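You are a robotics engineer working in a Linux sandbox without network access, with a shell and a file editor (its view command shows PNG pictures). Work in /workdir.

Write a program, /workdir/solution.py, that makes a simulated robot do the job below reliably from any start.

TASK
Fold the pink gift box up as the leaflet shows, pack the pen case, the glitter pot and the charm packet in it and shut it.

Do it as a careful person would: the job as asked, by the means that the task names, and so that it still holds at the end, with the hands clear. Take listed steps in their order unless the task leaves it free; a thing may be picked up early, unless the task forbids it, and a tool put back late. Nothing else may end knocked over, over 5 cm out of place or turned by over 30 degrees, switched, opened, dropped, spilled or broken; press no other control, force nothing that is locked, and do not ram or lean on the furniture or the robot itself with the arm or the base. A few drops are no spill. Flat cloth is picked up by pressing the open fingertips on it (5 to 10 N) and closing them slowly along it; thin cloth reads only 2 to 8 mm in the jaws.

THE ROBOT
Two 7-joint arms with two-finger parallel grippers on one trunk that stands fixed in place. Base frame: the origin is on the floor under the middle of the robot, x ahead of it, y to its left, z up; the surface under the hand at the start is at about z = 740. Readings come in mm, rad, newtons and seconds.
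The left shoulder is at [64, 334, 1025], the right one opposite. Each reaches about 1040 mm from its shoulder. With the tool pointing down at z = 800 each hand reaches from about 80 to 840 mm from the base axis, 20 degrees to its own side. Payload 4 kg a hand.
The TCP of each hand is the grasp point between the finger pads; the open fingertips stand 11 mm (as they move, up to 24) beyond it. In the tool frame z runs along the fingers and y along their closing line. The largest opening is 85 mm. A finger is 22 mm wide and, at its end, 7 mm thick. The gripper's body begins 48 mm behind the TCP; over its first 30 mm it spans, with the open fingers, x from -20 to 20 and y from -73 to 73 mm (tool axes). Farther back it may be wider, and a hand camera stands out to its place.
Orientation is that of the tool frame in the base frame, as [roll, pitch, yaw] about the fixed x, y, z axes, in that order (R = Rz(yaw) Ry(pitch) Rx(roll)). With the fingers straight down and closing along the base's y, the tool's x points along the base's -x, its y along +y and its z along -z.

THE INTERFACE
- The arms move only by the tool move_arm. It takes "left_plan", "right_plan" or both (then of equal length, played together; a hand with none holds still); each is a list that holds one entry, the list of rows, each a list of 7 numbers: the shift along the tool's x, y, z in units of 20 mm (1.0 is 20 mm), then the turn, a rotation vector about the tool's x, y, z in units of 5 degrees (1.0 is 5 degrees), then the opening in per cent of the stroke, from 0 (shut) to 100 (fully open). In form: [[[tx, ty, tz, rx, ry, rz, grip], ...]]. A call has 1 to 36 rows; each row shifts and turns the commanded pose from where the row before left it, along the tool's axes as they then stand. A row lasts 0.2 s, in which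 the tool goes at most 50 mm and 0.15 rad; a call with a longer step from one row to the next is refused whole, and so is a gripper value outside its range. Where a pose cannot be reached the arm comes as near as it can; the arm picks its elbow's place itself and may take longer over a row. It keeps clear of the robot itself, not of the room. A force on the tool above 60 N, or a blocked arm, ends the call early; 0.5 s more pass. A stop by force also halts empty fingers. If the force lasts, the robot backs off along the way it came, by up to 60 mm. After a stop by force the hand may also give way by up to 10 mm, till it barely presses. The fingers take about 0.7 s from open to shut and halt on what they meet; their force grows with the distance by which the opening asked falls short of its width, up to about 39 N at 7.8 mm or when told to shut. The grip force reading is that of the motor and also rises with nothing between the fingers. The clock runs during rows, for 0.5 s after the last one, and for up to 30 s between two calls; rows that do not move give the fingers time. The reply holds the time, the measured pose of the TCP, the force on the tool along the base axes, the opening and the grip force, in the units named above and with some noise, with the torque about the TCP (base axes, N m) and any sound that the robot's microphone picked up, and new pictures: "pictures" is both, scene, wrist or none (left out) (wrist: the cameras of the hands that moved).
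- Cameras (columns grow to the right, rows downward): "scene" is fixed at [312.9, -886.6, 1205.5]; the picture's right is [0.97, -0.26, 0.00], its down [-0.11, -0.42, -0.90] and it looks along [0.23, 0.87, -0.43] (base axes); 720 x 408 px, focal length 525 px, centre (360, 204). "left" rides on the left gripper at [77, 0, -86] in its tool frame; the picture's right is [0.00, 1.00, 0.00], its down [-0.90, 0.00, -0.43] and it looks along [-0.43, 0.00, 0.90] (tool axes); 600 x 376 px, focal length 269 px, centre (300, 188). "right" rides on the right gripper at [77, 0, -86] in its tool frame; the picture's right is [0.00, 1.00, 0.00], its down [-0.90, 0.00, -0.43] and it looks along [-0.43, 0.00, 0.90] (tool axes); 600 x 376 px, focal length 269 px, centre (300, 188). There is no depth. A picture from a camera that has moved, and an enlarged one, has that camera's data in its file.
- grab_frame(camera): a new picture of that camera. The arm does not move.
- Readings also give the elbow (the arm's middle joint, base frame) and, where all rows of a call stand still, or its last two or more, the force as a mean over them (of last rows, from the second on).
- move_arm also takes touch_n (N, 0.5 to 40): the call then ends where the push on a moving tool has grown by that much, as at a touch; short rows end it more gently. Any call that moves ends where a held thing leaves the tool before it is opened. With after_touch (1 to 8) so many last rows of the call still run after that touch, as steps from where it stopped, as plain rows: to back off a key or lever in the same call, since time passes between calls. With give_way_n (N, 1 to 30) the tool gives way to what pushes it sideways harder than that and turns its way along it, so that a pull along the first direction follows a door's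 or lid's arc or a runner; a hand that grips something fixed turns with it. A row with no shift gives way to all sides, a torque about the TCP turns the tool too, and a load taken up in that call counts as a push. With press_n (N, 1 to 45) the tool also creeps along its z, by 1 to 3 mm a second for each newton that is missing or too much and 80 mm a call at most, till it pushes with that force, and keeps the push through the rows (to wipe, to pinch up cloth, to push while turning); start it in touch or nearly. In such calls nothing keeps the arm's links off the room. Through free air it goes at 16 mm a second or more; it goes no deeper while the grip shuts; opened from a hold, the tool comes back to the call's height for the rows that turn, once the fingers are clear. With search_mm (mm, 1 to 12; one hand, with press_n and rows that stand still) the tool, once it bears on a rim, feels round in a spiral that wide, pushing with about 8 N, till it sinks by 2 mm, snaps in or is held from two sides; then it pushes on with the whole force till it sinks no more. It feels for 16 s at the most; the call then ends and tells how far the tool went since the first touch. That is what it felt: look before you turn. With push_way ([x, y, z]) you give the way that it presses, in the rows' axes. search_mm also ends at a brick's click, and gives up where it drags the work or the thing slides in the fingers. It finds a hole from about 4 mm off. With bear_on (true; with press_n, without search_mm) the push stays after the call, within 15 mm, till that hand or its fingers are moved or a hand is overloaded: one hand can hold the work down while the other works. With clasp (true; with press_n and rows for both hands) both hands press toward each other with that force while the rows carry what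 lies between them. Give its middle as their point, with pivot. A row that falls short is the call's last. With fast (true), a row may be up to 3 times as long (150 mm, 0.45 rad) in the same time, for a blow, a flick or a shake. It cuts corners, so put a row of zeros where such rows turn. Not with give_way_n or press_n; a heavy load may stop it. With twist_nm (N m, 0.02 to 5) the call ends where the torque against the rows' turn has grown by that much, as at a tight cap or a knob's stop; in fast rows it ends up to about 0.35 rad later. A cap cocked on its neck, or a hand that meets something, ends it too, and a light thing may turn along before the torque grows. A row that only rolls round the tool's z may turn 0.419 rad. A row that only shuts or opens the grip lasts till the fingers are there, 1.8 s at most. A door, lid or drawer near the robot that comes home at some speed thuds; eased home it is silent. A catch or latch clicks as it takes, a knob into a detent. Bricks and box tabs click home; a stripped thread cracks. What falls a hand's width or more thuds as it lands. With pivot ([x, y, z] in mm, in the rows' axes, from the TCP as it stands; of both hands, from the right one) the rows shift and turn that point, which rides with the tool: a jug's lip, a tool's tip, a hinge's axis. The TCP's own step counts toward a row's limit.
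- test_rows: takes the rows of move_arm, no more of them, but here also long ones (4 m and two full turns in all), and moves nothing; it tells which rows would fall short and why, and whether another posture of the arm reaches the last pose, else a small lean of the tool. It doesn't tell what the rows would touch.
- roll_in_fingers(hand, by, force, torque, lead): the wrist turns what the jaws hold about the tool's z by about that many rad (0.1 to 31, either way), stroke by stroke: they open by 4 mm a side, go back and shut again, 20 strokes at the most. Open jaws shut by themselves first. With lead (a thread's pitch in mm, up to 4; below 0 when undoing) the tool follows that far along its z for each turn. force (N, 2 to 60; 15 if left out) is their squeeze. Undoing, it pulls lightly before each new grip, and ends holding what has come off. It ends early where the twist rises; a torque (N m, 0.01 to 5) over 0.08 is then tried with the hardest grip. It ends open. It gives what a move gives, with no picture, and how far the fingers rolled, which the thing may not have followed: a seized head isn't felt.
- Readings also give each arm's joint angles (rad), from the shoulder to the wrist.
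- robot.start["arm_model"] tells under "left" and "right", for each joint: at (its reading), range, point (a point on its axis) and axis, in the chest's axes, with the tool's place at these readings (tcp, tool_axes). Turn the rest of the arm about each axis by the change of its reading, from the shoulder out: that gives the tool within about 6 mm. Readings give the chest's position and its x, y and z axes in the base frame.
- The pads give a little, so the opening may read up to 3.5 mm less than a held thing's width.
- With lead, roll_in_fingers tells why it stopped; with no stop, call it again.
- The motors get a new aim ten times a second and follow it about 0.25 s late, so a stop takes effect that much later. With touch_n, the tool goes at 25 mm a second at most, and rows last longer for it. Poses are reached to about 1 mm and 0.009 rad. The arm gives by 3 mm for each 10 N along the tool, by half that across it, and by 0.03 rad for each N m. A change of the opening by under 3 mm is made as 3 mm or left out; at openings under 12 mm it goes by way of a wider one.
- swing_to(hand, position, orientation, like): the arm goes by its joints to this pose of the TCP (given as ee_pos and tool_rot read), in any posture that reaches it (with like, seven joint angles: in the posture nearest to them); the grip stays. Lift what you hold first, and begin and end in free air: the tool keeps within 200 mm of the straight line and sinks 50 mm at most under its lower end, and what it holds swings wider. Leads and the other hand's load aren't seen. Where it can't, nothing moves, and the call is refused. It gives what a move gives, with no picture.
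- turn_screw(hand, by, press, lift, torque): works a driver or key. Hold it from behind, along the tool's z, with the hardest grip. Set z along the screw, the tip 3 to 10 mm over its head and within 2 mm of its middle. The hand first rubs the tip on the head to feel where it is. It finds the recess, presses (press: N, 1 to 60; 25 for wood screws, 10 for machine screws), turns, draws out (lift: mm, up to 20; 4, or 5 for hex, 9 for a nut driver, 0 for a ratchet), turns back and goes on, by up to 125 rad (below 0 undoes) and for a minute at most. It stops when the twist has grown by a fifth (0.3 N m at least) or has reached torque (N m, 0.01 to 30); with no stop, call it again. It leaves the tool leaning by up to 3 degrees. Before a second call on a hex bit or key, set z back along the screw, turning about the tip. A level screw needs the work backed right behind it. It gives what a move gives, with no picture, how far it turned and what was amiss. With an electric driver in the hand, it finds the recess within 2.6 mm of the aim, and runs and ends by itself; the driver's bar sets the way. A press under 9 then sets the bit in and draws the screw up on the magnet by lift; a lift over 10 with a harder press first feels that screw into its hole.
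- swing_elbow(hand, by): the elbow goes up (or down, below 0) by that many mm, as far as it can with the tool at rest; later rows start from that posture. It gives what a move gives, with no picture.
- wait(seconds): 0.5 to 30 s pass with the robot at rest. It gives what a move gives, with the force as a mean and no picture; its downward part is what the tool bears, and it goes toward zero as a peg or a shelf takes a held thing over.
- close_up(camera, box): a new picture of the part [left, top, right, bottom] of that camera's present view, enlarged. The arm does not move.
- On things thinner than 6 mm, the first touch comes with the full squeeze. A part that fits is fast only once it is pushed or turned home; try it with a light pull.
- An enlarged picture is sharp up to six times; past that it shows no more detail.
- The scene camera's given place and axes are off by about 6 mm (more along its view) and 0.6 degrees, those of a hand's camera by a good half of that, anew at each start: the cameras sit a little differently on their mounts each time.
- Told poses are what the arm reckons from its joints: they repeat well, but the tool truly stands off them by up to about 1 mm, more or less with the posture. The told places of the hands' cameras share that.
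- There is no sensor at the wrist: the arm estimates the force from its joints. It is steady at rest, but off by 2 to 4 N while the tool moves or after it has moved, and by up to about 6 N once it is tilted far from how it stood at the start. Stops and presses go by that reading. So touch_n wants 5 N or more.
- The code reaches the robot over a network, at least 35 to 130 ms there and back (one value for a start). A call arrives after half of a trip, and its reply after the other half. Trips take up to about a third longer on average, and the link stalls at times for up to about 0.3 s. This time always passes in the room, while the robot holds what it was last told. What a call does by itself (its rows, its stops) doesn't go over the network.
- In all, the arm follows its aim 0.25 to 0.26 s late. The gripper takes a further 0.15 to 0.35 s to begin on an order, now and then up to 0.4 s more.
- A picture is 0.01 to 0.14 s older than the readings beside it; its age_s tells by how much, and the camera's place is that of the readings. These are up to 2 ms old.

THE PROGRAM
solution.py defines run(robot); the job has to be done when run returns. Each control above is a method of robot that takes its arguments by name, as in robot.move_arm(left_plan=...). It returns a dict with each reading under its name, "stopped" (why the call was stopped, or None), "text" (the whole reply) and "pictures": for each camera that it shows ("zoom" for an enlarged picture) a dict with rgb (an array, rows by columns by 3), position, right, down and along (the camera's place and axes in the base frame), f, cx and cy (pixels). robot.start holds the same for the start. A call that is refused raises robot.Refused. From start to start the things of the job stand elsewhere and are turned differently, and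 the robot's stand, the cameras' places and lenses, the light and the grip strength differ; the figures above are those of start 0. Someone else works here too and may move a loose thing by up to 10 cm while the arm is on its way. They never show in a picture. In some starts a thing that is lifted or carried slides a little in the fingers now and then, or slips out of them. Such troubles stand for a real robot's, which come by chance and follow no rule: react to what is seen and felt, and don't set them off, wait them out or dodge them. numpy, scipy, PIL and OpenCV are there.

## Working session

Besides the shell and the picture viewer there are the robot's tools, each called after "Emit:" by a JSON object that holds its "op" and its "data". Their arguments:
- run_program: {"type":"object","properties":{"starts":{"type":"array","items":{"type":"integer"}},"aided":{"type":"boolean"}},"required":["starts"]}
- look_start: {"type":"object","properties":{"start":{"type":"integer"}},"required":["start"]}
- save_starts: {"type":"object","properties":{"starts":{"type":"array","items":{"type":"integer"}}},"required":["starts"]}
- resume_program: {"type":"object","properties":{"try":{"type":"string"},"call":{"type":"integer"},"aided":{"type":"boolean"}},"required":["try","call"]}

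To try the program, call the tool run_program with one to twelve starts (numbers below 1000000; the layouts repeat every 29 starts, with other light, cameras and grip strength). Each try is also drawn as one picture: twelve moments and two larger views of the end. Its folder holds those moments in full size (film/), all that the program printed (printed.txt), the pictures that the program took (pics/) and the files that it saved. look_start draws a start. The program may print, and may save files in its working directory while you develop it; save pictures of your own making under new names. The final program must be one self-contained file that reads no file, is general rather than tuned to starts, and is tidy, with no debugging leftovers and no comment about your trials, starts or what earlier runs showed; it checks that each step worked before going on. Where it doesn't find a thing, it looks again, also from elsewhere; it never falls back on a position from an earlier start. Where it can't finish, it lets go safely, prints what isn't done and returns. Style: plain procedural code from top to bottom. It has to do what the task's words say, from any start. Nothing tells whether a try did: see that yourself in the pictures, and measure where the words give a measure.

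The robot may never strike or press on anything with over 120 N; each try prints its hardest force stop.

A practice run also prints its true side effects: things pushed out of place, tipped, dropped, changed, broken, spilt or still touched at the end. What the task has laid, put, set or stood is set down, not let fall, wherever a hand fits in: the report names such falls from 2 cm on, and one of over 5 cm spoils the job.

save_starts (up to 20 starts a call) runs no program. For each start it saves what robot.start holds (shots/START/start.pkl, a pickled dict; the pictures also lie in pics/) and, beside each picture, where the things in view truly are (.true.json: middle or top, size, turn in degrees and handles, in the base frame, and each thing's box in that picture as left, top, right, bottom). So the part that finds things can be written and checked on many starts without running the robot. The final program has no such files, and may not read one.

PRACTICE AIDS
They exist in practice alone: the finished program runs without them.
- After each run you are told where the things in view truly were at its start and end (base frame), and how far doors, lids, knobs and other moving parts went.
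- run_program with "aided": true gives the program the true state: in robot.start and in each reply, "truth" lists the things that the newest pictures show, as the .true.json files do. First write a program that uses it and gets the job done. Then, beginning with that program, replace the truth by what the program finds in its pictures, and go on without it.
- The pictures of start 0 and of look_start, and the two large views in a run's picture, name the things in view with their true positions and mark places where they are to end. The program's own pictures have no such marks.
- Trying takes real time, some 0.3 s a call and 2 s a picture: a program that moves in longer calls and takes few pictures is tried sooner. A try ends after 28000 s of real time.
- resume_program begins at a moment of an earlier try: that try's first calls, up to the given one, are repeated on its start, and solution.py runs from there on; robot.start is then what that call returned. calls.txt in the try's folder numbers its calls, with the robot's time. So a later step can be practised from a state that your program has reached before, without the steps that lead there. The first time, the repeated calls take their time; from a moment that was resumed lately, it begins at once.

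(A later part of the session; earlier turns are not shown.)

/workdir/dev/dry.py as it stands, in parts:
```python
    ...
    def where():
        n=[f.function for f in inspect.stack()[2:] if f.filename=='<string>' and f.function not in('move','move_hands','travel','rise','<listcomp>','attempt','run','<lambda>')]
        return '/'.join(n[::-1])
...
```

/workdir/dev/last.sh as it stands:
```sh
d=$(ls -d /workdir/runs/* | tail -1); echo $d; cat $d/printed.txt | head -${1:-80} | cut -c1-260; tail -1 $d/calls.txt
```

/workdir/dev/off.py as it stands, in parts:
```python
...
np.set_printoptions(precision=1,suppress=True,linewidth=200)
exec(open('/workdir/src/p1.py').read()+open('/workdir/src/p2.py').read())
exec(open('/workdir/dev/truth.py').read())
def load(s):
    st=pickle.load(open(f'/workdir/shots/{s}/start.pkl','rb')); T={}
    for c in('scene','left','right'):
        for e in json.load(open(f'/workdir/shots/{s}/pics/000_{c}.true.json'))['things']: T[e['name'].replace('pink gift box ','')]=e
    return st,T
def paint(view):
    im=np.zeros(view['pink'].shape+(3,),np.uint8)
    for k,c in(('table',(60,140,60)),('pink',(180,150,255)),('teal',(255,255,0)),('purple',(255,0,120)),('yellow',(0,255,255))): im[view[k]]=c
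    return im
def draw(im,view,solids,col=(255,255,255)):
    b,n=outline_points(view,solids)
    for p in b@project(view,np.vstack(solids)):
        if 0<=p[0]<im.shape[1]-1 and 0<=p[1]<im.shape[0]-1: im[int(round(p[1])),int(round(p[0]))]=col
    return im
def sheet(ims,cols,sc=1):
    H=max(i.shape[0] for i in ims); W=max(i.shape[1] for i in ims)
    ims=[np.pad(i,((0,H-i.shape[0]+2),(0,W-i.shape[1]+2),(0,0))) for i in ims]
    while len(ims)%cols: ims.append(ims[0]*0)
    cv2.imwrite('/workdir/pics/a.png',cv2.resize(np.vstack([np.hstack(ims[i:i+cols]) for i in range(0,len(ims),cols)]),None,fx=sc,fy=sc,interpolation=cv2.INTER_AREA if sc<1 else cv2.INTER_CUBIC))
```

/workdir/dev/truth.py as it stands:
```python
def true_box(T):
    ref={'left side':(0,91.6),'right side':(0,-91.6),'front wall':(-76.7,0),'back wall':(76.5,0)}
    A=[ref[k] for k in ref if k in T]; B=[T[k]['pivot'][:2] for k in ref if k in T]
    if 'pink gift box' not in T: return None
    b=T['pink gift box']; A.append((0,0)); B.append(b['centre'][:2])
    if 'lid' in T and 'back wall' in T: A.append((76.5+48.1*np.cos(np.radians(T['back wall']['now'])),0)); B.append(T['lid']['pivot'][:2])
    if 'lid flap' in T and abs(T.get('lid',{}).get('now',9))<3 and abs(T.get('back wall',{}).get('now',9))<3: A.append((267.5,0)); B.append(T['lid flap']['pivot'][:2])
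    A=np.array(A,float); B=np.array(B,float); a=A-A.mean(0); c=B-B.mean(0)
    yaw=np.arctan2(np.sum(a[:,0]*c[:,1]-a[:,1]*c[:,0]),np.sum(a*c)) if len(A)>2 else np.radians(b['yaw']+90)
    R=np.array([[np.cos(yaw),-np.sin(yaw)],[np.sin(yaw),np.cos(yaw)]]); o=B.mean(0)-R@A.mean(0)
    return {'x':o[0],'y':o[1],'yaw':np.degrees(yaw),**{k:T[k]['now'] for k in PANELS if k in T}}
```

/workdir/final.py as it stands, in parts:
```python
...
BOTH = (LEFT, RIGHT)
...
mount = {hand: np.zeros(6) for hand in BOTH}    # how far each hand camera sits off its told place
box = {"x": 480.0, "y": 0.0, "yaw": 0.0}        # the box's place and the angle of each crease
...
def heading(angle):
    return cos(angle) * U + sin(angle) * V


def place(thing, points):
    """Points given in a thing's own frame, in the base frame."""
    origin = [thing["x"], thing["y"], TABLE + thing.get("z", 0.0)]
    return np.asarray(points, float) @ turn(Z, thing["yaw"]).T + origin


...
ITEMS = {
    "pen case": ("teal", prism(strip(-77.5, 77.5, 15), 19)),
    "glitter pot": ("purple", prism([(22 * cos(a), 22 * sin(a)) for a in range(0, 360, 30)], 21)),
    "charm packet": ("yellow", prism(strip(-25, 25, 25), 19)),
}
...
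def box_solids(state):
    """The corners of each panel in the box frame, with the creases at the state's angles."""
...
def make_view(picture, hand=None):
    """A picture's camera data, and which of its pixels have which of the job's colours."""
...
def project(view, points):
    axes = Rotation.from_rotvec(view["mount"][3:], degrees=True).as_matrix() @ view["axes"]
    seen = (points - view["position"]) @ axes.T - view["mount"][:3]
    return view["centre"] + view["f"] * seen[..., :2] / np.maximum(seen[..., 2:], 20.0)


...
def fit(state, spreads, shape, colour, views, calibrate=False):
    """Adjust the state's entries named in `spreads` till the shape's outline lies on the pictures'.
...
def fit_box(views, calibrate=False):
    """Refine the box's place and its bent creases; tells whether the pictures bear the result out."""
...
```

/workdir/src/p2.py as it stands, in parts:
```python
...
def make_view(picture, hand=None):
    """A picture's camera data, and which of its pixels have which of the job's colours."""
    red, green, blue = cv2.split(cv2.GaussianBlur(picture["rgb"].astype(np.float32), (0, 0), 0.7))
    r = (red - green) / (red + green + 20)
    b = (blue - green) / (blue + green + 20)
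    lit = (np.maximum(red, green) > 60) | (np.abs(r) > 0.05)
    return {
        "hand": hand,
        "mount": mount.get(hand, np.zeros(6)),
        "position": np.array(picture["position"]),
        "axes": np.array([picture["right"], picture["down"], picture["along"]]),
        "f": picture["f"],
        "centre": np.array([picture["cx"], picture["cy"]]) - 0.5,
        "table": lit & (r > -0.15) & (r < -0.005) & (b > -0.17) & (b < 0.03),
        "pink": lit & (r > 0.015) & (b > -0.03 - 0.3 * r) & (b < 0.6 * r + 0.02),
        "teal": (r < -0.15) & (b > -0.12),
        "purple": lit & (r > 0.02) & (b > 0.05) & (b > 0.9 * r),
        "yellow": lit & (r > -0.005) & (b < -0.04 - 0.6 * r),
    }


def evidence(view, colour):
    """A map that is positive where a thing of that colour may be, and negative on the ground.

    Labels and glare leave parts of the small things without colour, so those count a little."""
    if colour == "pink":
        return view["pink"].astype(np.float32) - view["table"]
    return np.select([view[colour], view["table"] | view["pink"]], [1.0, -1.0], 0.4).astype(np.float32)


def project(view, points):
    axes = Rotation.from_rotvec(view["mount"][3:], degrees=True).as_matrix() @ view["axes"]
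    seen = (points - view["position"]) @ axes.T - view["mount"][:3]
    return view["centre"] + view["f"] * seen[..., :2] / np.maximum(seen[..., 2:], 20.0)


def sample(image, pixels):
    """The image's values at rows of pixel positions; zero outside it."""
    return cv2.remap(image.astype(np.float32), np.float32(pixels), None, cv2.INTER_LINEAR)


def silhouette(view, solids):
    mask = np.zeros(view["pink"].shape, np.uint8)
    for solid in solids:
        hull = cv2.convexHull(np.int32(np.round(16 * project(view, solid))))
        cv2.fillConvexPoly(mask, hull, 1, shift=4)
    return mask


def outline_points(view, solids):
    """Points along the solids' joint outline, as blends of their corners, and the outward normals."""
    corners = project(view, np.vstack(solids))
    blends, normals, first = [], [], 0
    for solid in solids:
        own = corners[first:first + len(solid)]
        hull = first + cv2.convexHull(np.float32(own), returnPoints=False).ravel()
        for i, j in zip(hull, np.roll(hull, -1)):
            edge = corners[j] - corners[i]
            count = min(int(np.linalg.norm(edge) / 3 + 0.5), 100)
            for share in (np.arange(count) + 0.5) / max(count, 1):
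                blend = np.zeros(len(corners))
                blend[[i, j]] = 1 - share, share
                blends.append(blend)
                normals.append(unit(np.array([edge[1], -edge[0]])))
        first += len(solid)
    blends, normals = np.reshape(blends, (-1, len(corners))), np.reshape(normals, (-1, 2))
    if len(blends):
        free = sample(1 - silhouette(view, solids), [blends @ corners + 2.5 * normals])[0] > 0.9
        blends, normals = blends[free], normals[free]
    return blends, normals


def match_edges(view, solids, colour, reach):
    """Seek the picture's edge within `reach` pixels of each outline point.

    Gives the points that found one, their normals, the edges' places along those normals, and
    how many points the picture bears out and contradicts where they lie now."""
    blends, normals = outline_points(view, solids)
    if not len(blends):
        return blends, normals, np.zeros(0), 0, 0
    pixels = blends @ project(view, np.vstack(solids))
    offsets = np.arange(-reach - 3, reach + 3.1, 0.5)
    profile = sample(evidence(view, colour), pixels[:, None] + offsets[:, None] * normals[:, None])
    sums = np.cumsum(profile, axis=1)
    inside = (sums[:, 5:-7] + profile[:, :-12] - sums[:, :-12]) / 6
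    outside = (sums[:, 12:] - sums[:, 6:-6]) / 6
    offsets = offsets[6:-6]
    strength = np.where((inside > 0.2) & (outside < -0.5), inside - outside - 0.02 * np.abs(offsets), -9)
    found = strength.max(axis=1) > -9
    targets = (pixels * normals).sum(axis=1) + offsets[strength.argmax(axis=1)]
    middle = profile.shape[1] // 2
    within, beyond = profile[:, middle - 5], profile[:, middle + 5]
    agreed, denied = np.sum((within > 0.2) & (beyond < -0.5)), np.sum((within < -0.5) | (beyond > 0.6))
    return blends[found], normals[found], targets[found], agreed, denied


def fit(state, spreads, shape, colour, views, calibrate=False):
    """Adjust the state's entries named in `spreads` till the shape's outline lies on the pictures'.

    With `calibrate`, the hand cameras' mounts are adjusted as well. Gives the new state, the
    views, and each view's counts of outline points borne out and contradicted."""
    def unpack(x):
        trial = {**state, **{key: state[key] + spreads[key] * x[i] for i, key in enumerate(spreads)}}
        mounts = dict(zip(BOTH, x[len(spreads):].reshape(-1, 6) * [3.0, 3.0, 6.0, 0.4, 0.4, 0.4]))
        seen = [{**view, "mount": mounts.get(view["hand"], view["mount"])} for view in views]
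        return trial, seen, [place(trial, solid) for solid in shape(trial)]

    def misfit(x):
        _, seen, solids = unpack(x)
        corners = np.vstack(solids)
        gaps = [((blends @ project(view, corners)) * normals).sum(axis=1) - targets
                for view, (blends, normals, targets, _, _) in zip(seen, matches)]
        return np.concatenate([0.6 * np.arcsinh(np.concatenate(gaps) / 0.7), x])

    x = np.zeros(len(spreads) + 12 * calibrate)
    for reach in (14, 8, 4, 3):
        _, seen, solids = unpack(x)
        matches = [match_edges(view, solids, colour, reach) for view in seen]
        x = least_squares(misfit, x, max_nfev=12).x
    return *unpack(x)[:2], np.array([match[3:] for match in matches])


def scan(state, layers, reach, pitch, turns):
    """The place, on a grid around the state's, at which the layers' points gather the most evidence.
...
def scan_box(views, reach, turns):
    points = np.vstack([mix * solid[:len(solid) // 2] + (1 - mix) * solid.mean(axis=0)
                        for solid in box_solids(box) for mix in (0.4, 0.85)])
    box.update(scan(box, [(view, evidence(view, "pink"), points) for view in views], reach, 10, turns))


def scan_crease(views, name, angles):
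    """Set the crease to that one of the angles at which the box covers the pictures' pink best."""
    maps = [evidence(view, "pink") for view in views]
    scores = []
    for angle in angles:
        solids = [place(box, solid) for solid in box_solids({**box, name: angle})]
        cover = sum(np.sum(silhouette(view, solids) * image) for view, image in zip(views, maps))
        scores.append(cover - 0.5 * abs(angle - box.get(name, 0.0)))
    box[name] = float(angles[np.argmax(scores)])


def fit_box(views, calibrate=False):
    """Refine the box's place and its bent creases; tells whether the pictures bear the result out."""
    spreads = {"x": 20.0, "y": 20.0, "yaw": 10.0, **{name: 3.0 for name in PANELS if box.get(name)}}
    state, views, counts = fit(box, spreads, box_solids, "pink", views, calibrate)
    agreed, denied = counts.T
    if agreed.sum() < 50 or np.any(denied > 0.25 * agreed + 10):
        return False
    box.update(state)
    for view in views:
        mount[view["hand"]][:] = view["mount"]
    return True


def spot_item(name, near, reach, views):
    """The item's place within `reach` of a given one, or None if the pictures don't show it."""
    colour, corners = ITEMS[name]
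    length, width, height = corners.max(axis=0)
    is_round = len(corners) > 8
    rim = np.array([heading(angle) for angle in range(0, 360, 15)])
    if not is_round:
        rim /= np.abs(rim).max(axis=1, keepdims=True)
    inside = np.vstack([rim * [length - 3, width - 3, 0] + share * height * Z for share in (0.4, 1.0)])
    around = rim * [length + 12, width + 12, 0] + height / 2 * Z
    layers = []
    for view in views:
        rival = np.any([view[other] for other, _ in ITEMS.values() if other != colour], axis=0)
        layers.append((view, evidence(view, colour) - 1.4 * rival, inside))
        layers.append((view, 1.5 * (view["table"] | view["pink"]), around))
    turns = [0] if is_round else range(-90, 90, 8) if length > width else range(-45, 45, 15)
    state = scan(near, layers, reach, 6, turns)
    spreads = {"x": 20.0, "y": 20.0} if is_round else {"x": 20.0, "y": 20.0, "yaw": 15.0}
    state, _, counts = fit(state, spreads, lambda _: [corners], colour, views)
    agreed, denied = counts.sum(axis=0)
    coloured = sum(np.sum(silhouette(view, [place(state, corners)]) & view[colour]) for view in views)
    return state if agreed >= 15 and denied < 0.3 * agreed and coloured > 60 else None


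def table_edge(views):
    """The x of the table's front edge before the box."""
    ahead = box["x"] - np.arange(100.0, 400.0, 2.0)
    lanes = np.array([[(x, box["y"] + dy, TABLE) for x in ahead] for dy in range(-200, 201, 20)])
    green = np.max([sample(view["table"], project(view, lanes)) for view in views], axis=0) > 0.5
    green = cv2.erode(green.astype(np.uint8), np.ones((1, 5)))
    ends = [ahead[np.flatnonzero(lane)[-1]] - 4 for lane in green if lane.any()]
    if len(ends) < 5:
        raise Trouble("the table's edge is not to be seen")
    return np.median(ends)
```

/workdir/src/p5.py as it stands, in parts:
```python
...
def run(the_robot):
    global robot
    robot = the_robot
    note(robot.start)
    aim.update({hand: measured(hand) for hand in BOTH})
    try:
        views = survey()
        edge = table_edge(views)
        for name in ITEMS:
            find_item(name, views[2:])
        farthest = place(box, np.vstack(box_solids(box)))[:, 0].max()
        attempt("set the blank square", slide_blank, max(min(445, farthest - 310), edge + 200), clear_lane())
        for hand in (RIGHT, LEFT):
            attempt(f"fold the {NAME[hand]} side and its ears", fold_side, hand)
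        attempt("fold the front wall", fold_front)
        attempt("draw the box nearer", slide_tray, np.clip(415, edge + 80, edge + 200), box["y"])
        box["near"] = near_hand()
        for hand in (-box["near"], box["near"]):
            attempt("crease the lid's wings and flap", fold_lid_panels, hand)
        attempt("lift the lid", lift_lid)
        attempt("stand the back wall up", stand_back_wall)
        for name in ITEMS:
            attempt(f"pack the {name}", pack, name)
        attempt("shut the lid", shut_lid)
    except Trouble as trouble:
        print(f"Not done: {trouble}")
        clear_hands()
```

Emit:
{"op": "run_program", "data": {"starts": [12], "aided": true}}

```text
start 12: the program ran to its end; ended at 887 s after 407 calls; force stops 0; side effects: none; picture: runs/040_start12/film.png
truly, at the start (base frame, mm): pink gift box middle [439.0, -52.0, 741.0], turned -94.0 degrees; pen case middle [464.0, 223.0, 749.0], turned -73.0 degrees; pink gift box inside top [441.0, -52.0, 743.0], turned -94.0 degrees; glitter pot middle [401.0, -352.0, 750.0], turned -89.0 degrees; charm packet middle [472.0, -328.0, 749.0], turned -71.0 degrees; pink gift box left side middle [448.0, 63.0, 741.0], turned to 0.0 degrees (shut 90.0, open 0.0); pink gift box left back ear middle [547.0, 56.0, 741.0], turned to 0.0 degrees (shut 90.0, open 0.0); pink gift box left front ear middle [345.0, 70.0, 741.0], turned to -0.0 degrees (shut 90.0, open 0.0); pink gift box back wall middle [540.0, -60.0, 741.0], turned to -0.0 degrees (shut 90.0, open 0.0); pink gift box front wall middle [339.0, -45.0, 741.0], turned to -0.0 degrees (shut 90.0, open 0.0); pink gift box wall top middle [311.0, -43.0, 741.0], turned to -0.0 degrees (shut 90.0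, open 0.0); pink gift box left lid wing middle [646.0, 38.0, 741.0], turned to 0.0 degrees (shut 90.0, open 0.0); pink gift box inner wall middle [284.0, -41.0, 741.0], turned to 0.0 degrees (shut 90.0, open 0.0); pink gift box lid middle [635.0, -67.0, 741.0], turned to 0.0 degrees (shut 90.0, open 0.0); pink gift box right back ear middle [531.0, -175.0, 741.0], turned to 0.0 degrees (shut 90.0, open 0.0); pink gift box right side middle [431.0, -168.0, 741.0], turned to 0.0 degrees (shut 90.0, open 0.0)
truly, at the end (base frame, mm): pink gift box middle [412.0, -56.0, 741.0], turned -93.0 degrees; pen case middle [464.0, 223.0, 749.0], turned -73.0 degrees; pink gift box inside top [414.0, -56.0, 743.0], turned -93.0 degrees; glitter pot middle [401.0, -352.0, 750.0], turned -89.0 degrees; charm packet middle [472.0, -328.0, 749.0], turned -71.0 degrees; pink gift box right lid wing middle [560.0, -152.0, 839.0], turned to 88.8 degrees (shut 90.0, open 0.0); pink gift box left lid wing middle [570.0, 23.0, 839.0], turned to 86.1 degrees (shut 90.0, open 0.0); pink gift box lid flap middle [624.0, -68.0, 893.0], turned to 53.2 degrees (shut 90.0, open 0.0); pink gift box lid middle [575.0, -65.0, 824.0], turned to 0.3 degrees (shut 90.0, open 0.0); pink gift box left back ear middle [488.0, 4.0, 765.0], turned to 92.5 degrees (shut 90.0, open 0.0); pink gift box left side middle [418.0, 35.0, 766.0], turned to 90.5 degrees (shut 90.0, open 0.0); pink gift box right back ear middle [480.0, -124.0, 765.0], turned to 93.5 degrees (shut 90.0, open 0.0); pink gift box right side middle [407.0, -147.0, 766.0], turned to 90.5 degrees (shut 90.0, open 0.0); pink gift box wall top middle [339.0, -51.0, 790.0], turned to 86.8 degrees (shut 90.0, open 0.0); pink gift box back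 wall middle [506.0, -61.0, 758.0], turned to 43.4 degrees (shut 90.0, open 0.0); pink gift box inner wall middle [343.0, -52.0, 766.0], turned to 92.3 degrees (shut 90.0, open 0.0)
truly, parts that move: pink gift box left side turns from 90 (shut) to 0 (open) degrees: 0 at the start, 0 to 160.6 on the way, 90.5 at the end; pink gift box left back ear turns from 90 (shut) to 0 (open) degrees: 0 at the start, -77.9 to 157.3 on the way, 92.5 at the end; pink gift box left front ear turns from 90 (shut) to 0 (open) degrees: -0 at the start, -78 to 160.1 on the way, 89.6 at the end; pink gift box back wall turns from 90 (shut) to 0 (open) degrees: -0 at the start, -0.2 to 90.6 on the way, 43.4 at the end; pink gift box front wall turns from 90 (shut) to 0 (open) degrees: -0 at the start, -0 to 90.6 on the way, 89.4 at the end; pink gift box wall top turns from 90 (shut) to 0 (open) degrees: -0 at the start, -0 to 98.2 on the way, 86.8 at the end; pink gift box left lid wing turns from 90 (shut) to 0 (open) degrees: 0 at the start, 0 to 148.9 on the way, 86.1 at the end; pink gift box inner wall turns from 90 (shut) to 0 (open) degrees: 0 at the start, 0 to 106.4 on the way, 92.3 at the end
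e -> 14.1
  v17 t=419 n=1 ok (419,-57,-0.0) err [ 1.3 -2.8  0.5] LLW=93/89
  v18 t=425 n=2 ok (417,-57,-0.3) err [ 0.7 -2.1  0.4] WT=85/87
== crease the lid's wings and flap [-1]
  v19 t=441 n=1 ok (418,-57,-0.5) err [ 0.8 -1.8  0.1]
   bite -> 13.9
  v20 t=482 n=1 ok (418,-56,-0.3) err [ 0.8 -1.6  0.2] RLW=99/89
   bite -> 9.4
  v21 t=522 n=1 ok (418,-56,-0.7) err [ 1.5 -1.8 -0. ] LF=58/53
  v22 t=530 n=2 ok (417,-55,-0.5) err [ 1.2 -1.4  0. ] RLW=93/89
== lift the lid []
  v23 t=546 n=1 ok (417,-55,-0.3) err [ 1.5 -2.   0.4]
  v24 t=596 n=2 ok (417,-56,-0.5) err [ 0.7 -1.4  0.3] WT=82/87 BW=21/23 LLW=90/89
== stand the back wall up []
  v25 t=612 n=1 ok (416,-56,-0.8) err [-0.2 -2.1 -0.1]
   push_lid_up done t=624 {'BW': 90.6, 'LLW': 85.4, 'lid': 7.8, 'RLW': 88.9, 'LF': 53.3}
  v26 t=651 n=2 ok (413,-57,-3.1) err [ 0.4 -1.6  0.3] BW=44/43 LLW=92/86 RLW=96/89
== pack the pen case ['pen case']
  v27 pen case NONE
  v28 pen case NONE
  v29 pen case (463,221,17) err -1.1 -2.0 0.1 z=749 tilt=0
  v30 pen case NONE
  v31 pen case NONE
  v32 pen case NONE
  v33 pen case (466,220,17) err 1.7 -2.8 -0.3 z=749 tilt=0
  v34 pen case NONE
  v35 pen case NONE
  v36 pen case (463,221,17) err -1.1 -2.0 -0.1 z=749 tilt=0
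  v37 pen case NONE
  v38 pen case NONE
  v39 pen case (462,221,17) err -1.6 -2.0 -0.0 z=749 tilt=0
pack the pen case: the pen case does not keep its place
  v40 t=731 n=2 ok (412,-57,-3.1) err [-0.5 -1.5  0.3] WT=79/87
  v41 pen case NONE
  v42 pen case NONE
  v43 pen case (463,221,17) err -1.4 -2.0 0.0 z=749 tilt=0
  v44 pen case NONE
  v45 pen case NONE
  v46 pen case (463,221,17) err -1.1 -2.2 -0.0 z=749 tilt=0
  v47 pen case NONE
  v48 pen case NONE
  v49 pen case (463,221,17) err -0.9 -2.0 0.1 z=749 tilt=0
  v50 pen case NONE
  v51 pen case NONE
  v52 pen case (463,221,17) err -1.1 -2.2 -0.0 z=749 tilt=0
pack the pen case: the pen case does not keep its place
  v53 t=807 n=2 ok (412,-57,-3.0) err [-0.1 -1.5  0.3]
  v54 pen case NONE
  v55 pen case NONE
  v56 pen case (463,221,17) err -1.1 -2.0 0.1 z=749 tilt=0
  v57 pen case NONE
  v58 pen case NONE
  v59 pen case (463,221,17) err -1.3 -1.9 0.0 z=749 tilt=0
  v60 pen case NONE
  v61 pen case NONE
  v62 pen case (463,221,17) err -1.2 -1.8 -0.0 z=749 tilt=0
  v63 pen case NONE
  v64 pen case NONE
  v65 pen case (462,221,17) err -1.5 -2.1 0.0 z=749 tilt=0
pack the pen case: the pen case does not keep its place
  v66 t=885 n=2 ok (412,-57,-3.1) err [-0.2 -1.5  0.3]
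Not done: could not pack the pen case
```

```bash
cd /workdir && bash dev/last.sh 44; ls runs/040_start12 | head -12; cat >> dev/off.py <<'E'
def rec(run,n):
    d=pickle.load(open(glob.glob(f'/workdir/runs/{run:03d}_*/**/v{n:03d}.pkl' if isinstance(run,int) else f'/workdir/runs/{run}/**/v{n:03d}.pkl',recursive=True)[0],'rb'))
    for h in BOTH: mount[h]=d['mount'][h].copy()
    box.clear(); box.update(d['box']); d['views']=[]
    for p,h in d['pics']:
        p={**p,'rgb':cv2.imdecode(p['rgb'],1)}; v=make_view(p,h); v['bgr']=p['rgb'][...,::-1].copy(); d['views'].append(v)
    return d
E
cat > dev/t.py <<'E'
exec(open('/workdir/dev/off.py').read())
d=rec(40,27); ims=[]
c=ITEMS['pen case'][1]
st,_,cnt=fit(d['near'],{'x':20,'y':20,'yaw':15},lambda _:[c],'teal',d['views']); print(st,cnt)
for v in d['views']: ims+=[draw(v['bgr'].copy(),v,[place(st,c)],(0,0,255)),paint(v)]
sheet(ims,2,1.3)
E
python3 dev/t.py
```

```text
/workdir/runs/040_start12
  v1 t=32 n=4 ok (439,-54,-3.9) err [-0.3 -1.5  0.3]
   mount [-0.72, 2.41, 1.46, -0.18, 0.13, 0.2] [1.1, -1.49, -0.85, -0.19, -0.26, 0.4]
   table_edge -> 246.7
  v2 pen case (462,219,18) err -2.1 -3.5 0.8 z=749 tilt=0
  v3 glitter pot (400,-352,0) err -0.7 -0.4 -1.0 z=750 tilt=0
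  v4 charm packet (472,-328,19) err 0.2 0.2 0.4 z=749 tilt=0
   clear_lane -> -53.8
== set the blank square [447, -54]
  v5 t=42 n=2 BAD (439,-54,-3.9) err [-0.3 -1.5  0.3]
set the blank square: the blank has been moved
  v6 t=54 n=2 ok (439,-54,-3.9) err [ 0.  -1.4  0.3]
== fold the right side and its ears [-1]
  v7 t=70 n=1 ok (439,-53,-3.9) err [-0.1 -1.1  0.3]
   bite -> 9.5
  v8 t=111 n=1 ok (439,-53,-4.0) err [-0.8 -1.2  0.1] RS=96/96 RFE=-45/-45 RBE=-45/-45
  v9 t=153 n=2 ok (438,-52,-4.1) err [-0.5 -1.   0.4] RS=91/88 RFE=98/97 RBE=95/94
== fold the left side and its ears [1]
  v10 t=168 n=1 ok (438,-52,-4.1) err [-0.8 -0.9  0.3] RFE=101/96
   bite -> 13.1
  v11 t=211 n=1 ok (439,-54,-3.9) err [-0.7 -1.4  0.4] LS=93/96 LFE=-45/-44 LBE=-43/-44
  v12 t=255 n=2 ok (438,-54,-4.0) err [-0.9 -0.8  0.3] LS=91/88 LFE=98/94 LBE=95/93
== fold the front wall []
  v13 t=271 n=1 ok (439,-53,-4.0) err [-1.  -0.5  0.2]
   bite -> 13.6
   raise_front done t=293 {'LS': 88.5, 'LBE': 92.6, 'LFE': 94.4, 'FW': 78.0, 'WT': 59.7, 'IW': 16.4, 'RBE': 93.7, 'RS': 88.0, 'RFE': 96.5}
   roll_inner_wall done t=316 {'LS': 90.6, 'LFE': 89.6, 'FW': 89.5, 'WT': 79.2, 'IW': 99.8, 'RS': 90.6, 'RFE': 89.6}
   TEXT heard: click, click
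   press_tabs done t=329 {'WT': 87.0, 'IW': 92.1}
  v14 t=339 n=2 ok (441,-55,-4.7) err [-1.  -1.1  0.3] FW=90/89 WT=87/87 IW=90/92 LFE=98/90 RS=92/91 RFE=101/90
== draw the box nearer [415, -55]
  v15 t=361 n=2 ok (417,-56,0.2) err [ 0.2 -1.7  0.3] LS=94/91
== crease the lid's wings and flap [1]
  v16 t=377 n=1 ok (418,-56,0.4) err [ 1.5 -2.3  0.6]
   bite -> 14.1
  v17 t=419 n=1 ok (419,-57,-0.0) err [ 1.3 -2.8  0.5] LLW=93/89
  v18 t=425 n=2 ok (417,-57,-0.3) err [ 0.7 -2.1  0.4] WT=85/87
== crease the lid's wings and flap [-1]
  v19 t=441 n=1 ok (418,-57,-0.5) err [ 0.8 -1.8  0.1]
   bite -> 13.9
  v20 t=482 n=1 ok (418,-56,-0.3) err [ 0.8 -1.6  0.2] RLW=99/89
   bite -> 9.4
  v21 t=522 n=1 ok (418,-56,-0.7) err [ 1.5 -1.8 -0. ] LF=58/53
  v22 t=530 n=2 ok (417,-55,-0.5) err [ 1.2 -1.4  0. ] RLW=93/89
== lift the lid []
407 887.1 s move_arm
calls.txt
film
film.png
pics
printed.txt
solution.py
v001.pkl
v002.pkl
v003.pkl
v004.pkl
v005.pkl
v006.pkl
{'x': np.float64(461.3990136184581), 'y': np.float64(221.55877627900577), 'yaw': np.float64(19.45036928852819)} [[57 63]
 [78 72]]
```

View /workdir/pics/a.png

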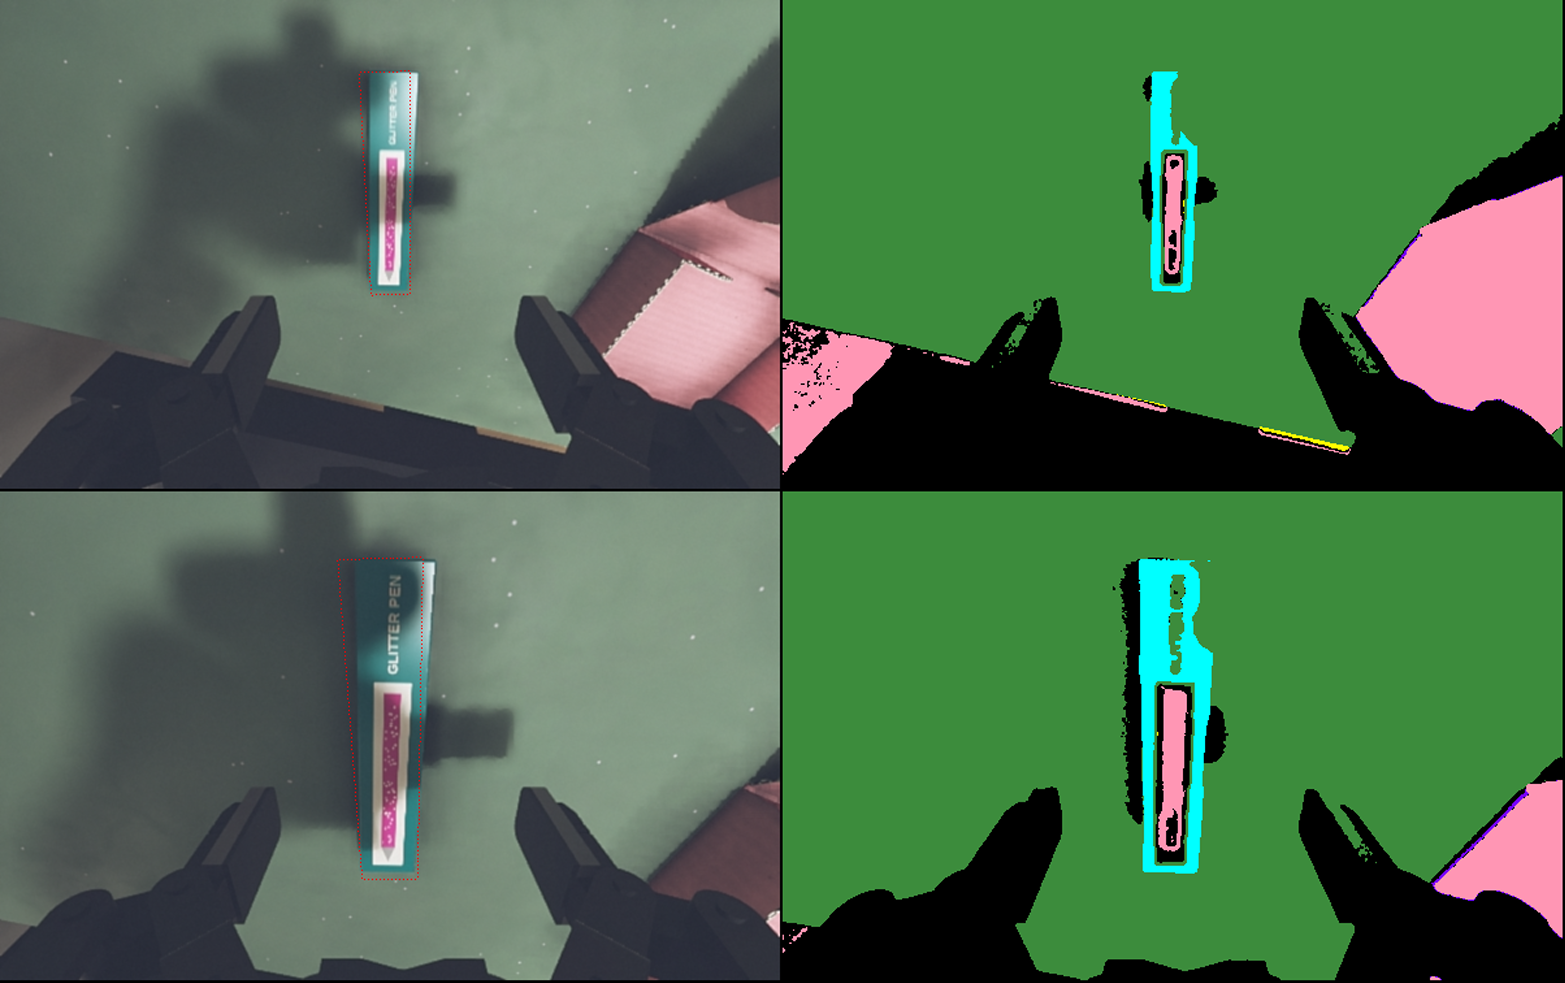

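```bash
cd /workdir && cat > dev/t.py <<'E'
exec(open('/workdir/dev/off.py').read())
d=rec(40,1); fit_box(d['views'],True); ims=[]
for v in d['views'][:4:2]:
    im=draw(v['bgr'].copy(),v,[place(box,s) for s in box_solids(box)],(0,0,255)); pm=paint(v)
    for x in (200,250):
        for p in project(v,np.array([[x,y,740.] for y in range(-250,150,10)])): cv2.circle(im,tuple(p.round().astype(int).tolist()),1,(0,255,255),-1)
    ims+=[im,pm]
d=rec(40,22); box.update(true_box(d['T'])); print(box)
for v in d['views']:
    im=draw(v['bgr'].copy(),v,[place(box,s) for s in box_solids(box)],(255,0,0)); pm=paint(v)
    c=tuple(map(float,project(v,place(box,[120,0,20]))))
    ims+=[cv2.resize(cv2.getRectSubPix(i,(300,188),c),None,fx=2,fy=2,interpolation=cv2.INTER_NEAREST) for i in (im,pm)]
sheet([ims[i] for i in (0,1,2,4,5,6)],3,1)
E
python3 dev/t.py
```

```text
{'x': np.float64(415.8734154984406), 'y': np.float64(-53.67118447232981), 'yaw': np.float64(-0.4827155174363219), 'right side': 90.5, 'right front ear': 89.6, 'right back ear': 93.5, 'left side': 90.5, 'left front ear': 89.6, 'left back ear': 92.4, 'front wall': 89.4, 'wall top': 86.8, 'inner wall': 92.3, 'near': -1, 'left lid wing': 88.6, 'right lid wing': 88.9, 'lid flap': 53.1, 'back wall': -0.0, 'lid': 0.0}
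```

View /workdir/pics/a.png

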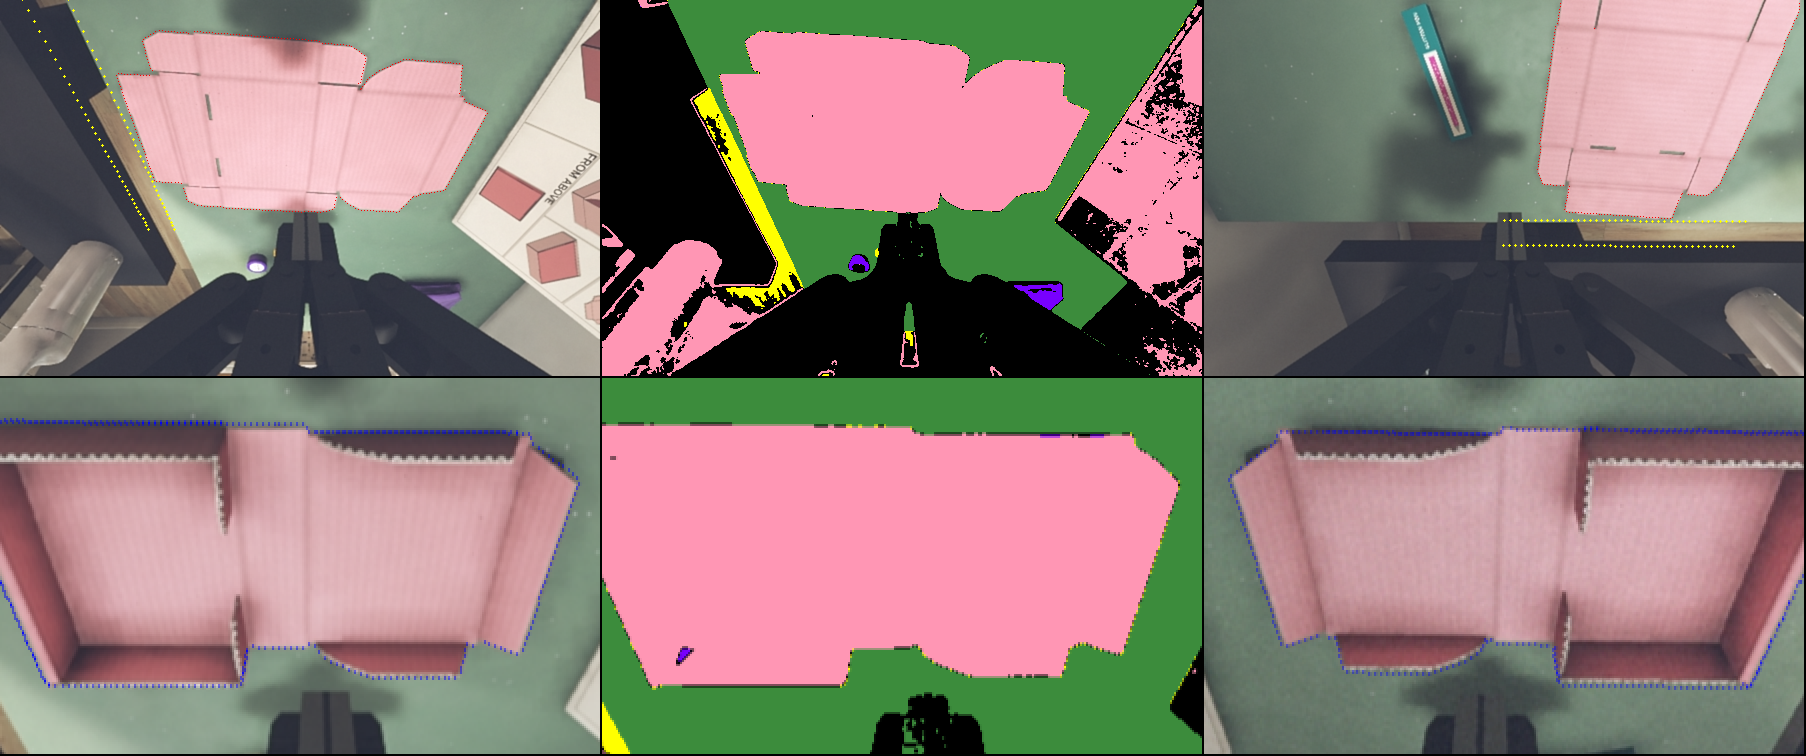

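```bash
cd /workdir && cat > dev/t.py <<'E'
exec(open('/workdir/dev/off.py').read())
d=rec(40,5); ims=[]
st,vs,c=fit(box,{'x':20,'y':20,'yaw':10},box_solids,'pink',d['views']); print(st,c); box.update(st)
for v in d['views']:
    ims+=[draw(v['bgr'].copy(),v,[place(box,s) for s in box_solids(box)],(255,0,0)),paint(v)]
sheet(ims,2,1.2)
E
python3 dev/t.py
```

```text
{'x': np.float64(438.9254379956722), 'y': np.float64(-53.80357856384022), 'yaw': np.float64(-4.043123662607712)} [[151  51]
 [131  63]]
```

View /workdir/pics/a.png

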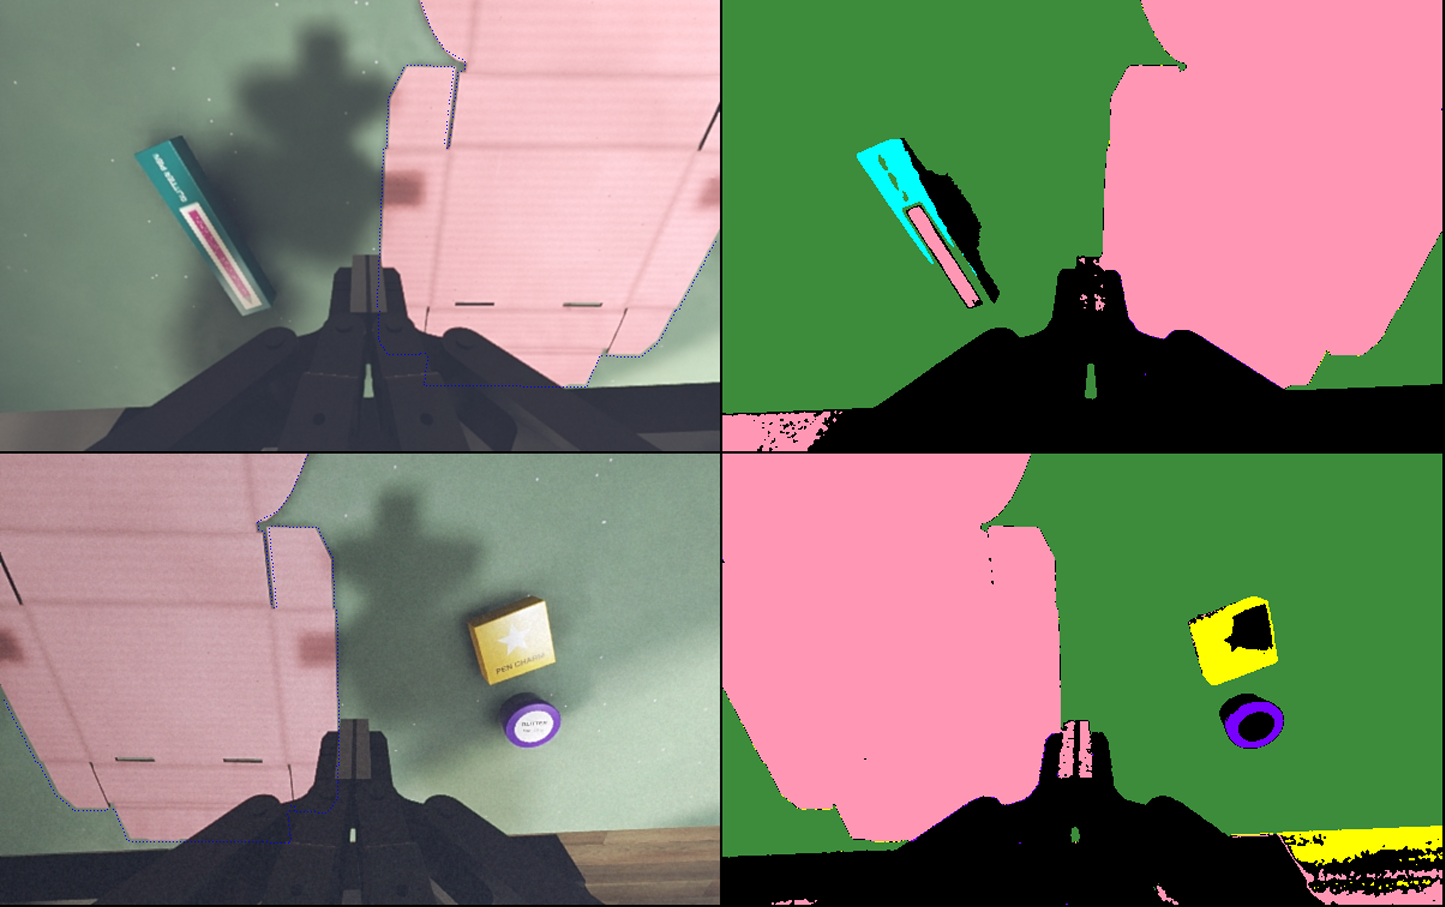

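```bash
cd /workdir && python3 - <<'E'
s=open('src/p2.py').read()
s=s.replace('''        "table": lit &''','''        "lit": lit,
        "table": lit &''')
s=s.replace('''        "purple": lit & (r > 0.02) & (b > 0.05) & (b > 0.9 * r),''','''        "purple": (r > 0.015) & (b > np.where(lit, 0.05, 0.2)) & (b > 0.9 * r),''')
a=s.index('def evidence'); b=s.index('def project')
s=s[:a]+s[b:]
s=s.replace('''        free = sample(1 - silhouette(view, solids), [blends @ corners + 2.5 * normals])[0] > 0.9
''','''        beside = [blends @ corners + offset * normals for offset in (2.5, 5, 8)]
        free = sample(1 - silhouette(view, solids), beside).min(axis=0) > 0.9
''')
s=s.replace('def match_edges(view, solids, colour, reach):','def match_edges(view, solids, reach):').replace('sample(evidence(view, colour), pixels','sample(view["evidence"], pixels')
s=s.replace('def fit(state, spreads, shape, colour, views','def fit(state, spreads, shape, views').replace('match_edges(view, solids, colour, reach) for','match_edges(view, solids, reach) for')
s=s.replace('''    lit = (np''','''    lit = (np''').replace('''    return {
        "hand": hand,''','''    table = lit & (r > -0.15) & (r < -0.005) & (b > -0.17) & (b < 0.03)
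    pink = lit & (r > 0.015) & (b > -0.03 - 0.3 * r) & (b < 0.6 * r + 0.02)
    return {
        "hand": hand,''')
s=s.replace('''        "table": lit & (r > -0.15) & (r < -0.005) & (b > -0.17) & (b < 0.03),
        "pink": lit & (r > 0.015) & (b > -0.03 - 0.3 * r) & (b < 0.6 * r + 0.02),
''','''        "table": table,
        "pink": pink,
        "evidence": pink.astype(np.float32) - table,
''')
s=s.replace('''"""A picture's camera data, and which of its pixels have which of the job's colours."""''','''"""A picture's camera data, and which of its pixels have which of the job's colours.

    Its "evidence" is positive on the thing sought, at first the box, and negative on the ground."""''')
s=s.replace('(view, evidence(view, "pink"), points)','(view, view["evidence"], points)')
s=s.replace('''    maps = [evidence(view, "pink") for view in views]
''','').replace('''np.sum(silhouette(view, solids) * image) for view, image in zip(views, maps))''','''np.sum(silhouette(view, solids) * view["evidence"]) for view in views)''')
s=s.replace('box_solids, "pink", views, calibrate','box_solids, views, calibrate')
a=s.index('def spot_item'); b=s.index('def table_edge')
s=s[:a]+'''def item_view(view, colour):
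    """The view with evidence for a small thing, which may lie on the table or in the box.

    Labels and glare leave parts of such a thing without its colour, so those count a little."""
    covered = silhouette(view, [place(box, solid) for solid in box_solids(box)])
    margin = np.ones((9, 9))
    ground = view["pink"] & (cv2.dilate(covered, margin) > 0) | view["table"] & (cv2.erode(covered, margin) == 0)
    evidence = np.select([view[colour], ground, ~view["lit"]], [1.0, -1.0, -0.55], 0.4)
    rival = np.any([view[other] for other, _ in ITEMS.values() if other != colour], axis=0)
    return {**view, "ground": ground, "rival": rival, "evidence": evidence.astype(np.float32)}


def item_shows(name, state, views):
    """Whether the pictures show a thing of the item's colour and size standing free at this place."""
    colour, corners = ITEMS[name]
    whole, counts = False, np.zeros(7)
    for view in views:
        pixels = project(view, place(state, corners))
        whole |= np.all((pixels > -5) & (pixels < 2 * view["centre"] + 5))
        inside, near, far = (silhouette(view, [place(state, corners + np.sign(corners) * [grown, grown, 0])]) > 0
                             for grown in (0, 5, 16))
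        around = far & ~near
        counts += [np.sum(mask) for mask in (inside, inside & view[colour], inside & view["rival"],
                                             inside & (view["evidence"] > 0), around, around & view[colour],
                                             around & (view["evidence"] < 0))]
    area, coloured, rival, filled, border, spilt, free = counts
    return bool(whole and coloured > max(0.05 * area, rival, 4 * spilt) and filled > 0.55 * area and free > 0.6 * border)


def spot_item(name, near, reach, views):
    """The item's place within `reach` of a given one, or None if the pictures don't show it."""
    colour, corners = ITEMS[name]
    length, width, height = corners.max(axis=0)
    is_round = len(corners) > 8
    rim = np.array([heading(angle) for angle in range(0, 360, 15)])
    if not is_round:
        rim /= np.abs(rim).max(axis=1, keepdims=True)
    inside = np.vstack([rim * [length - inset, width - inset, 0] + height * Z for inset in (2.5, 9)])
    around = rim * [length + 12, width + 12, 0] + height / 2 * Z
    views = [item_view(view, colour) for view in views]
    layers = [(view, view["evidence"] - 1.4 * view["rival"], inside) for view in views]
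    layers += [(view, view["ground"], around) for view in views]
    turns = [0] if is_round else range(-90, 90, 8) if length > width else range(-45, 45, 15)
    state = scan(near, layers, reach, 6, turns)
    spreads = {"x": 10.0, "y": 10.0} if is_round else {"x": 10.0, "y": 10.0, "yaw": 8.0}
    state = fit(state, spreads, lambda _: [corners], views)[0]
    return state if item_shows(name, state, views) else None


'''+s[b:]
open('src/p2.py','w').write(s)
s=open('src/p5.py').read()
s=s.replace('max(min(445, farthest - 310), edge + 200)','max(min(445, farthest - 310), edge + 195)').replace('np.clip(415, edge + 80, edge + 200)','max(min(415, farthest - 340), edge + 80)')
open('src/p5.py','w').write(s)
E
cat > dev/reg.py <<'E'
# regression on saved views: python3 dev/reg.py kind run...
exec(open('/workdir/dev/off.py').read())
import os
for run in sys.argv[2:]:
  for dd in sorted(glob.glob(f'/workdir/runs/{run}*')):
    out=[]
    for f in sorted(glob.glob(dd+'/v*.pkl')):
        n=int(f[-7:-4])
        if pickle.load(open(f,'rb'))['kind']!=sys.argv[1]: continue
        d=rec(os.path.basename(dd),n); T=d['T']
        if d['kind']=='item':
            r=spot_item(d['name'],d['near'],d['reach'],d['views']); t=T.get(d['name'])
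            out.append(f"{n}{d['name'][0]}:"+('NONE' if not r else f"{r['x']-t['centre'][0]:.0f},{r['y']-t['centre'][1]:.0f}"+(f",{(r['yaw']-t['yaw']+45)%90-45:.0f}" if d['name'][0]!='g' else '')))
        else:
            ok=fit_box(d['views'],d['calibrate']); tb=true_box(T)
            out.append(f"{n}:"+(','.join(f"{box[k]-tb[k]:.1f}" for k in('x','y','yaw')) if ok else 'BAD'))
    print(os.path.basename(dd),' '.join(out))
E
cat > dev/t.py <<'E'
exec(open('/workdir/dev/off.py').read())
for s in range(15):
    st,T=load(s); tb=true_box(T); P=st['pictures']
    for h in BOTH: mount[h]=np.zeros(6)
    vs=[make_view(P['left'],1),make_view(P['right'],-1)]
    box.clear(); box.update(tb); fit_box(vs,True); o=[]
    for n in ITEMS:
        vis=[bool(np.all((p>0)&(p<[600,376]))) for p in (project(v,np.array(T[n]['centre'])+[[-30,0,0],[30,0,0]]) for v in vs)]
        r=spot_item(n,{'x':box['x'],'y':box['y'],'yaw':0},450,vs); o.append((sum(vis),r and np.array([r['x']-T[n]['centre'][0],r['y']-T[n]['centre'][1],(r['yaw']-T[n]['yaw']+45)%90-45]).round().astype(int).tolist()))
    print(s,o)
E
(python3 dev/t.py &  python3 dev/reg.py box 040; python3 dev/reg.py item 040; wait)
```

```text
040_start12 1:-0.3,-1.5,0.3 5:-0.0,-1.5,0.1 6:0.0,-1.4,0.3 7:-0.1,-1.1,0.3 8:-0.8,-1.2,0.1 9:-0.5,-1.0,0.4 10:-0.8,-0.9,0.3 11:-0.7,-1.5,0.4 12:-0.9,-0.8,0.3 13:-1.0,-0.5,0.1 14:-1.0,-1.2,0.3 15:0.2,-1.7,0.3 16:1.5,-2.2,0.5 17:1.3,-2.8,0.5 18:0.7,-2.1,0.4 19:0.8,-1.8,0.1 20:0.8,-1.6,0.2 21:1.5,-1.8,-0.0 22:1.2,-1.4,0.0 23:1.5,-2.0,0.4 24:0.6,-1.4,0.3 25:-0.2,-2.1,-0.1 26:0.2,-1.6,0.3 40:-0.6,-1.5,0.3 53:-0.1,-1.5,0.3 66:-0.3,-1.5,0.3
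040_start12 2p:-2,-4,1 3g:-1,-0 4c:0,0,0 27p:-2,-2,2 28p:-2,-3,0 29p:NONE 30p:-2,-3,0 31p:-2,-3,0 32p:NONE 33p:-0,-3,0 34p:-1,-3,0 35p:-1,-3,0 36p:NONE 37p:-2,-2,2 38p:-3,-2,2 39p:NONE 41p:-2,-3,0 42p:-2,-2,2 43p:NONE 44p:-2,-3,0 45p:-2,-3,1 46p:NONE 47p:-1,-3,0 48p:-1,-2,1 49p:NONE 50p:-2,-2,1 51p:-2,0,4 52p:NONE 54p:-2,-2,2 55p:-2,-1,3 56p:NONE 57p:-2,-3,0 58p:-2,-0,4 59p:NONE 60p:-1,-3,0 61p:-1,-3,0 62p:NONE 63p:-2,-3,0 64p:3,-2,0 65p:NONE
0 [(1, [-2, -2, 0]), (2, [-1, 0, -22]), (2, [-3, 1, 1])]
1 [(1, None), (1, None), (1, [0, 2, 0])]
2 [(1, [-4, -2, 0]), (1, None), (2, [-2, 1, 0])]
3 [(1, None), (0, None), (2, [3, 1, 1])]
4 [(1, None), (1, None), (1, [1, 0, 0])]
5 [(1, [1, -3, 0]), (0, None), (1, None)]
6 [(1, [-1, -2, 1]), (1, None), (1, [-1, 4, 2])]
7 [(1, None), (1, [2, 4, 24]), (2, [2, 3, -1])]
8 [(1, None), (0, None), (1, [-1, 1, 3])]
9 [(1, None), (1, None), (1, [-4, 5, 1])]
10 [(1, None), (0, None), (1, [-1, -1, 1])]
11 [(1, None), (0, None), (2, [-1, 1, 0])]
12 [(1, None), (0, None), (2, [1, 1, 1])]
13 [(0, None), (0, None), (1, None)]
14 [(1, [-1, -7, 0]), (1, None), (2, [-3, -2, 0])]
```

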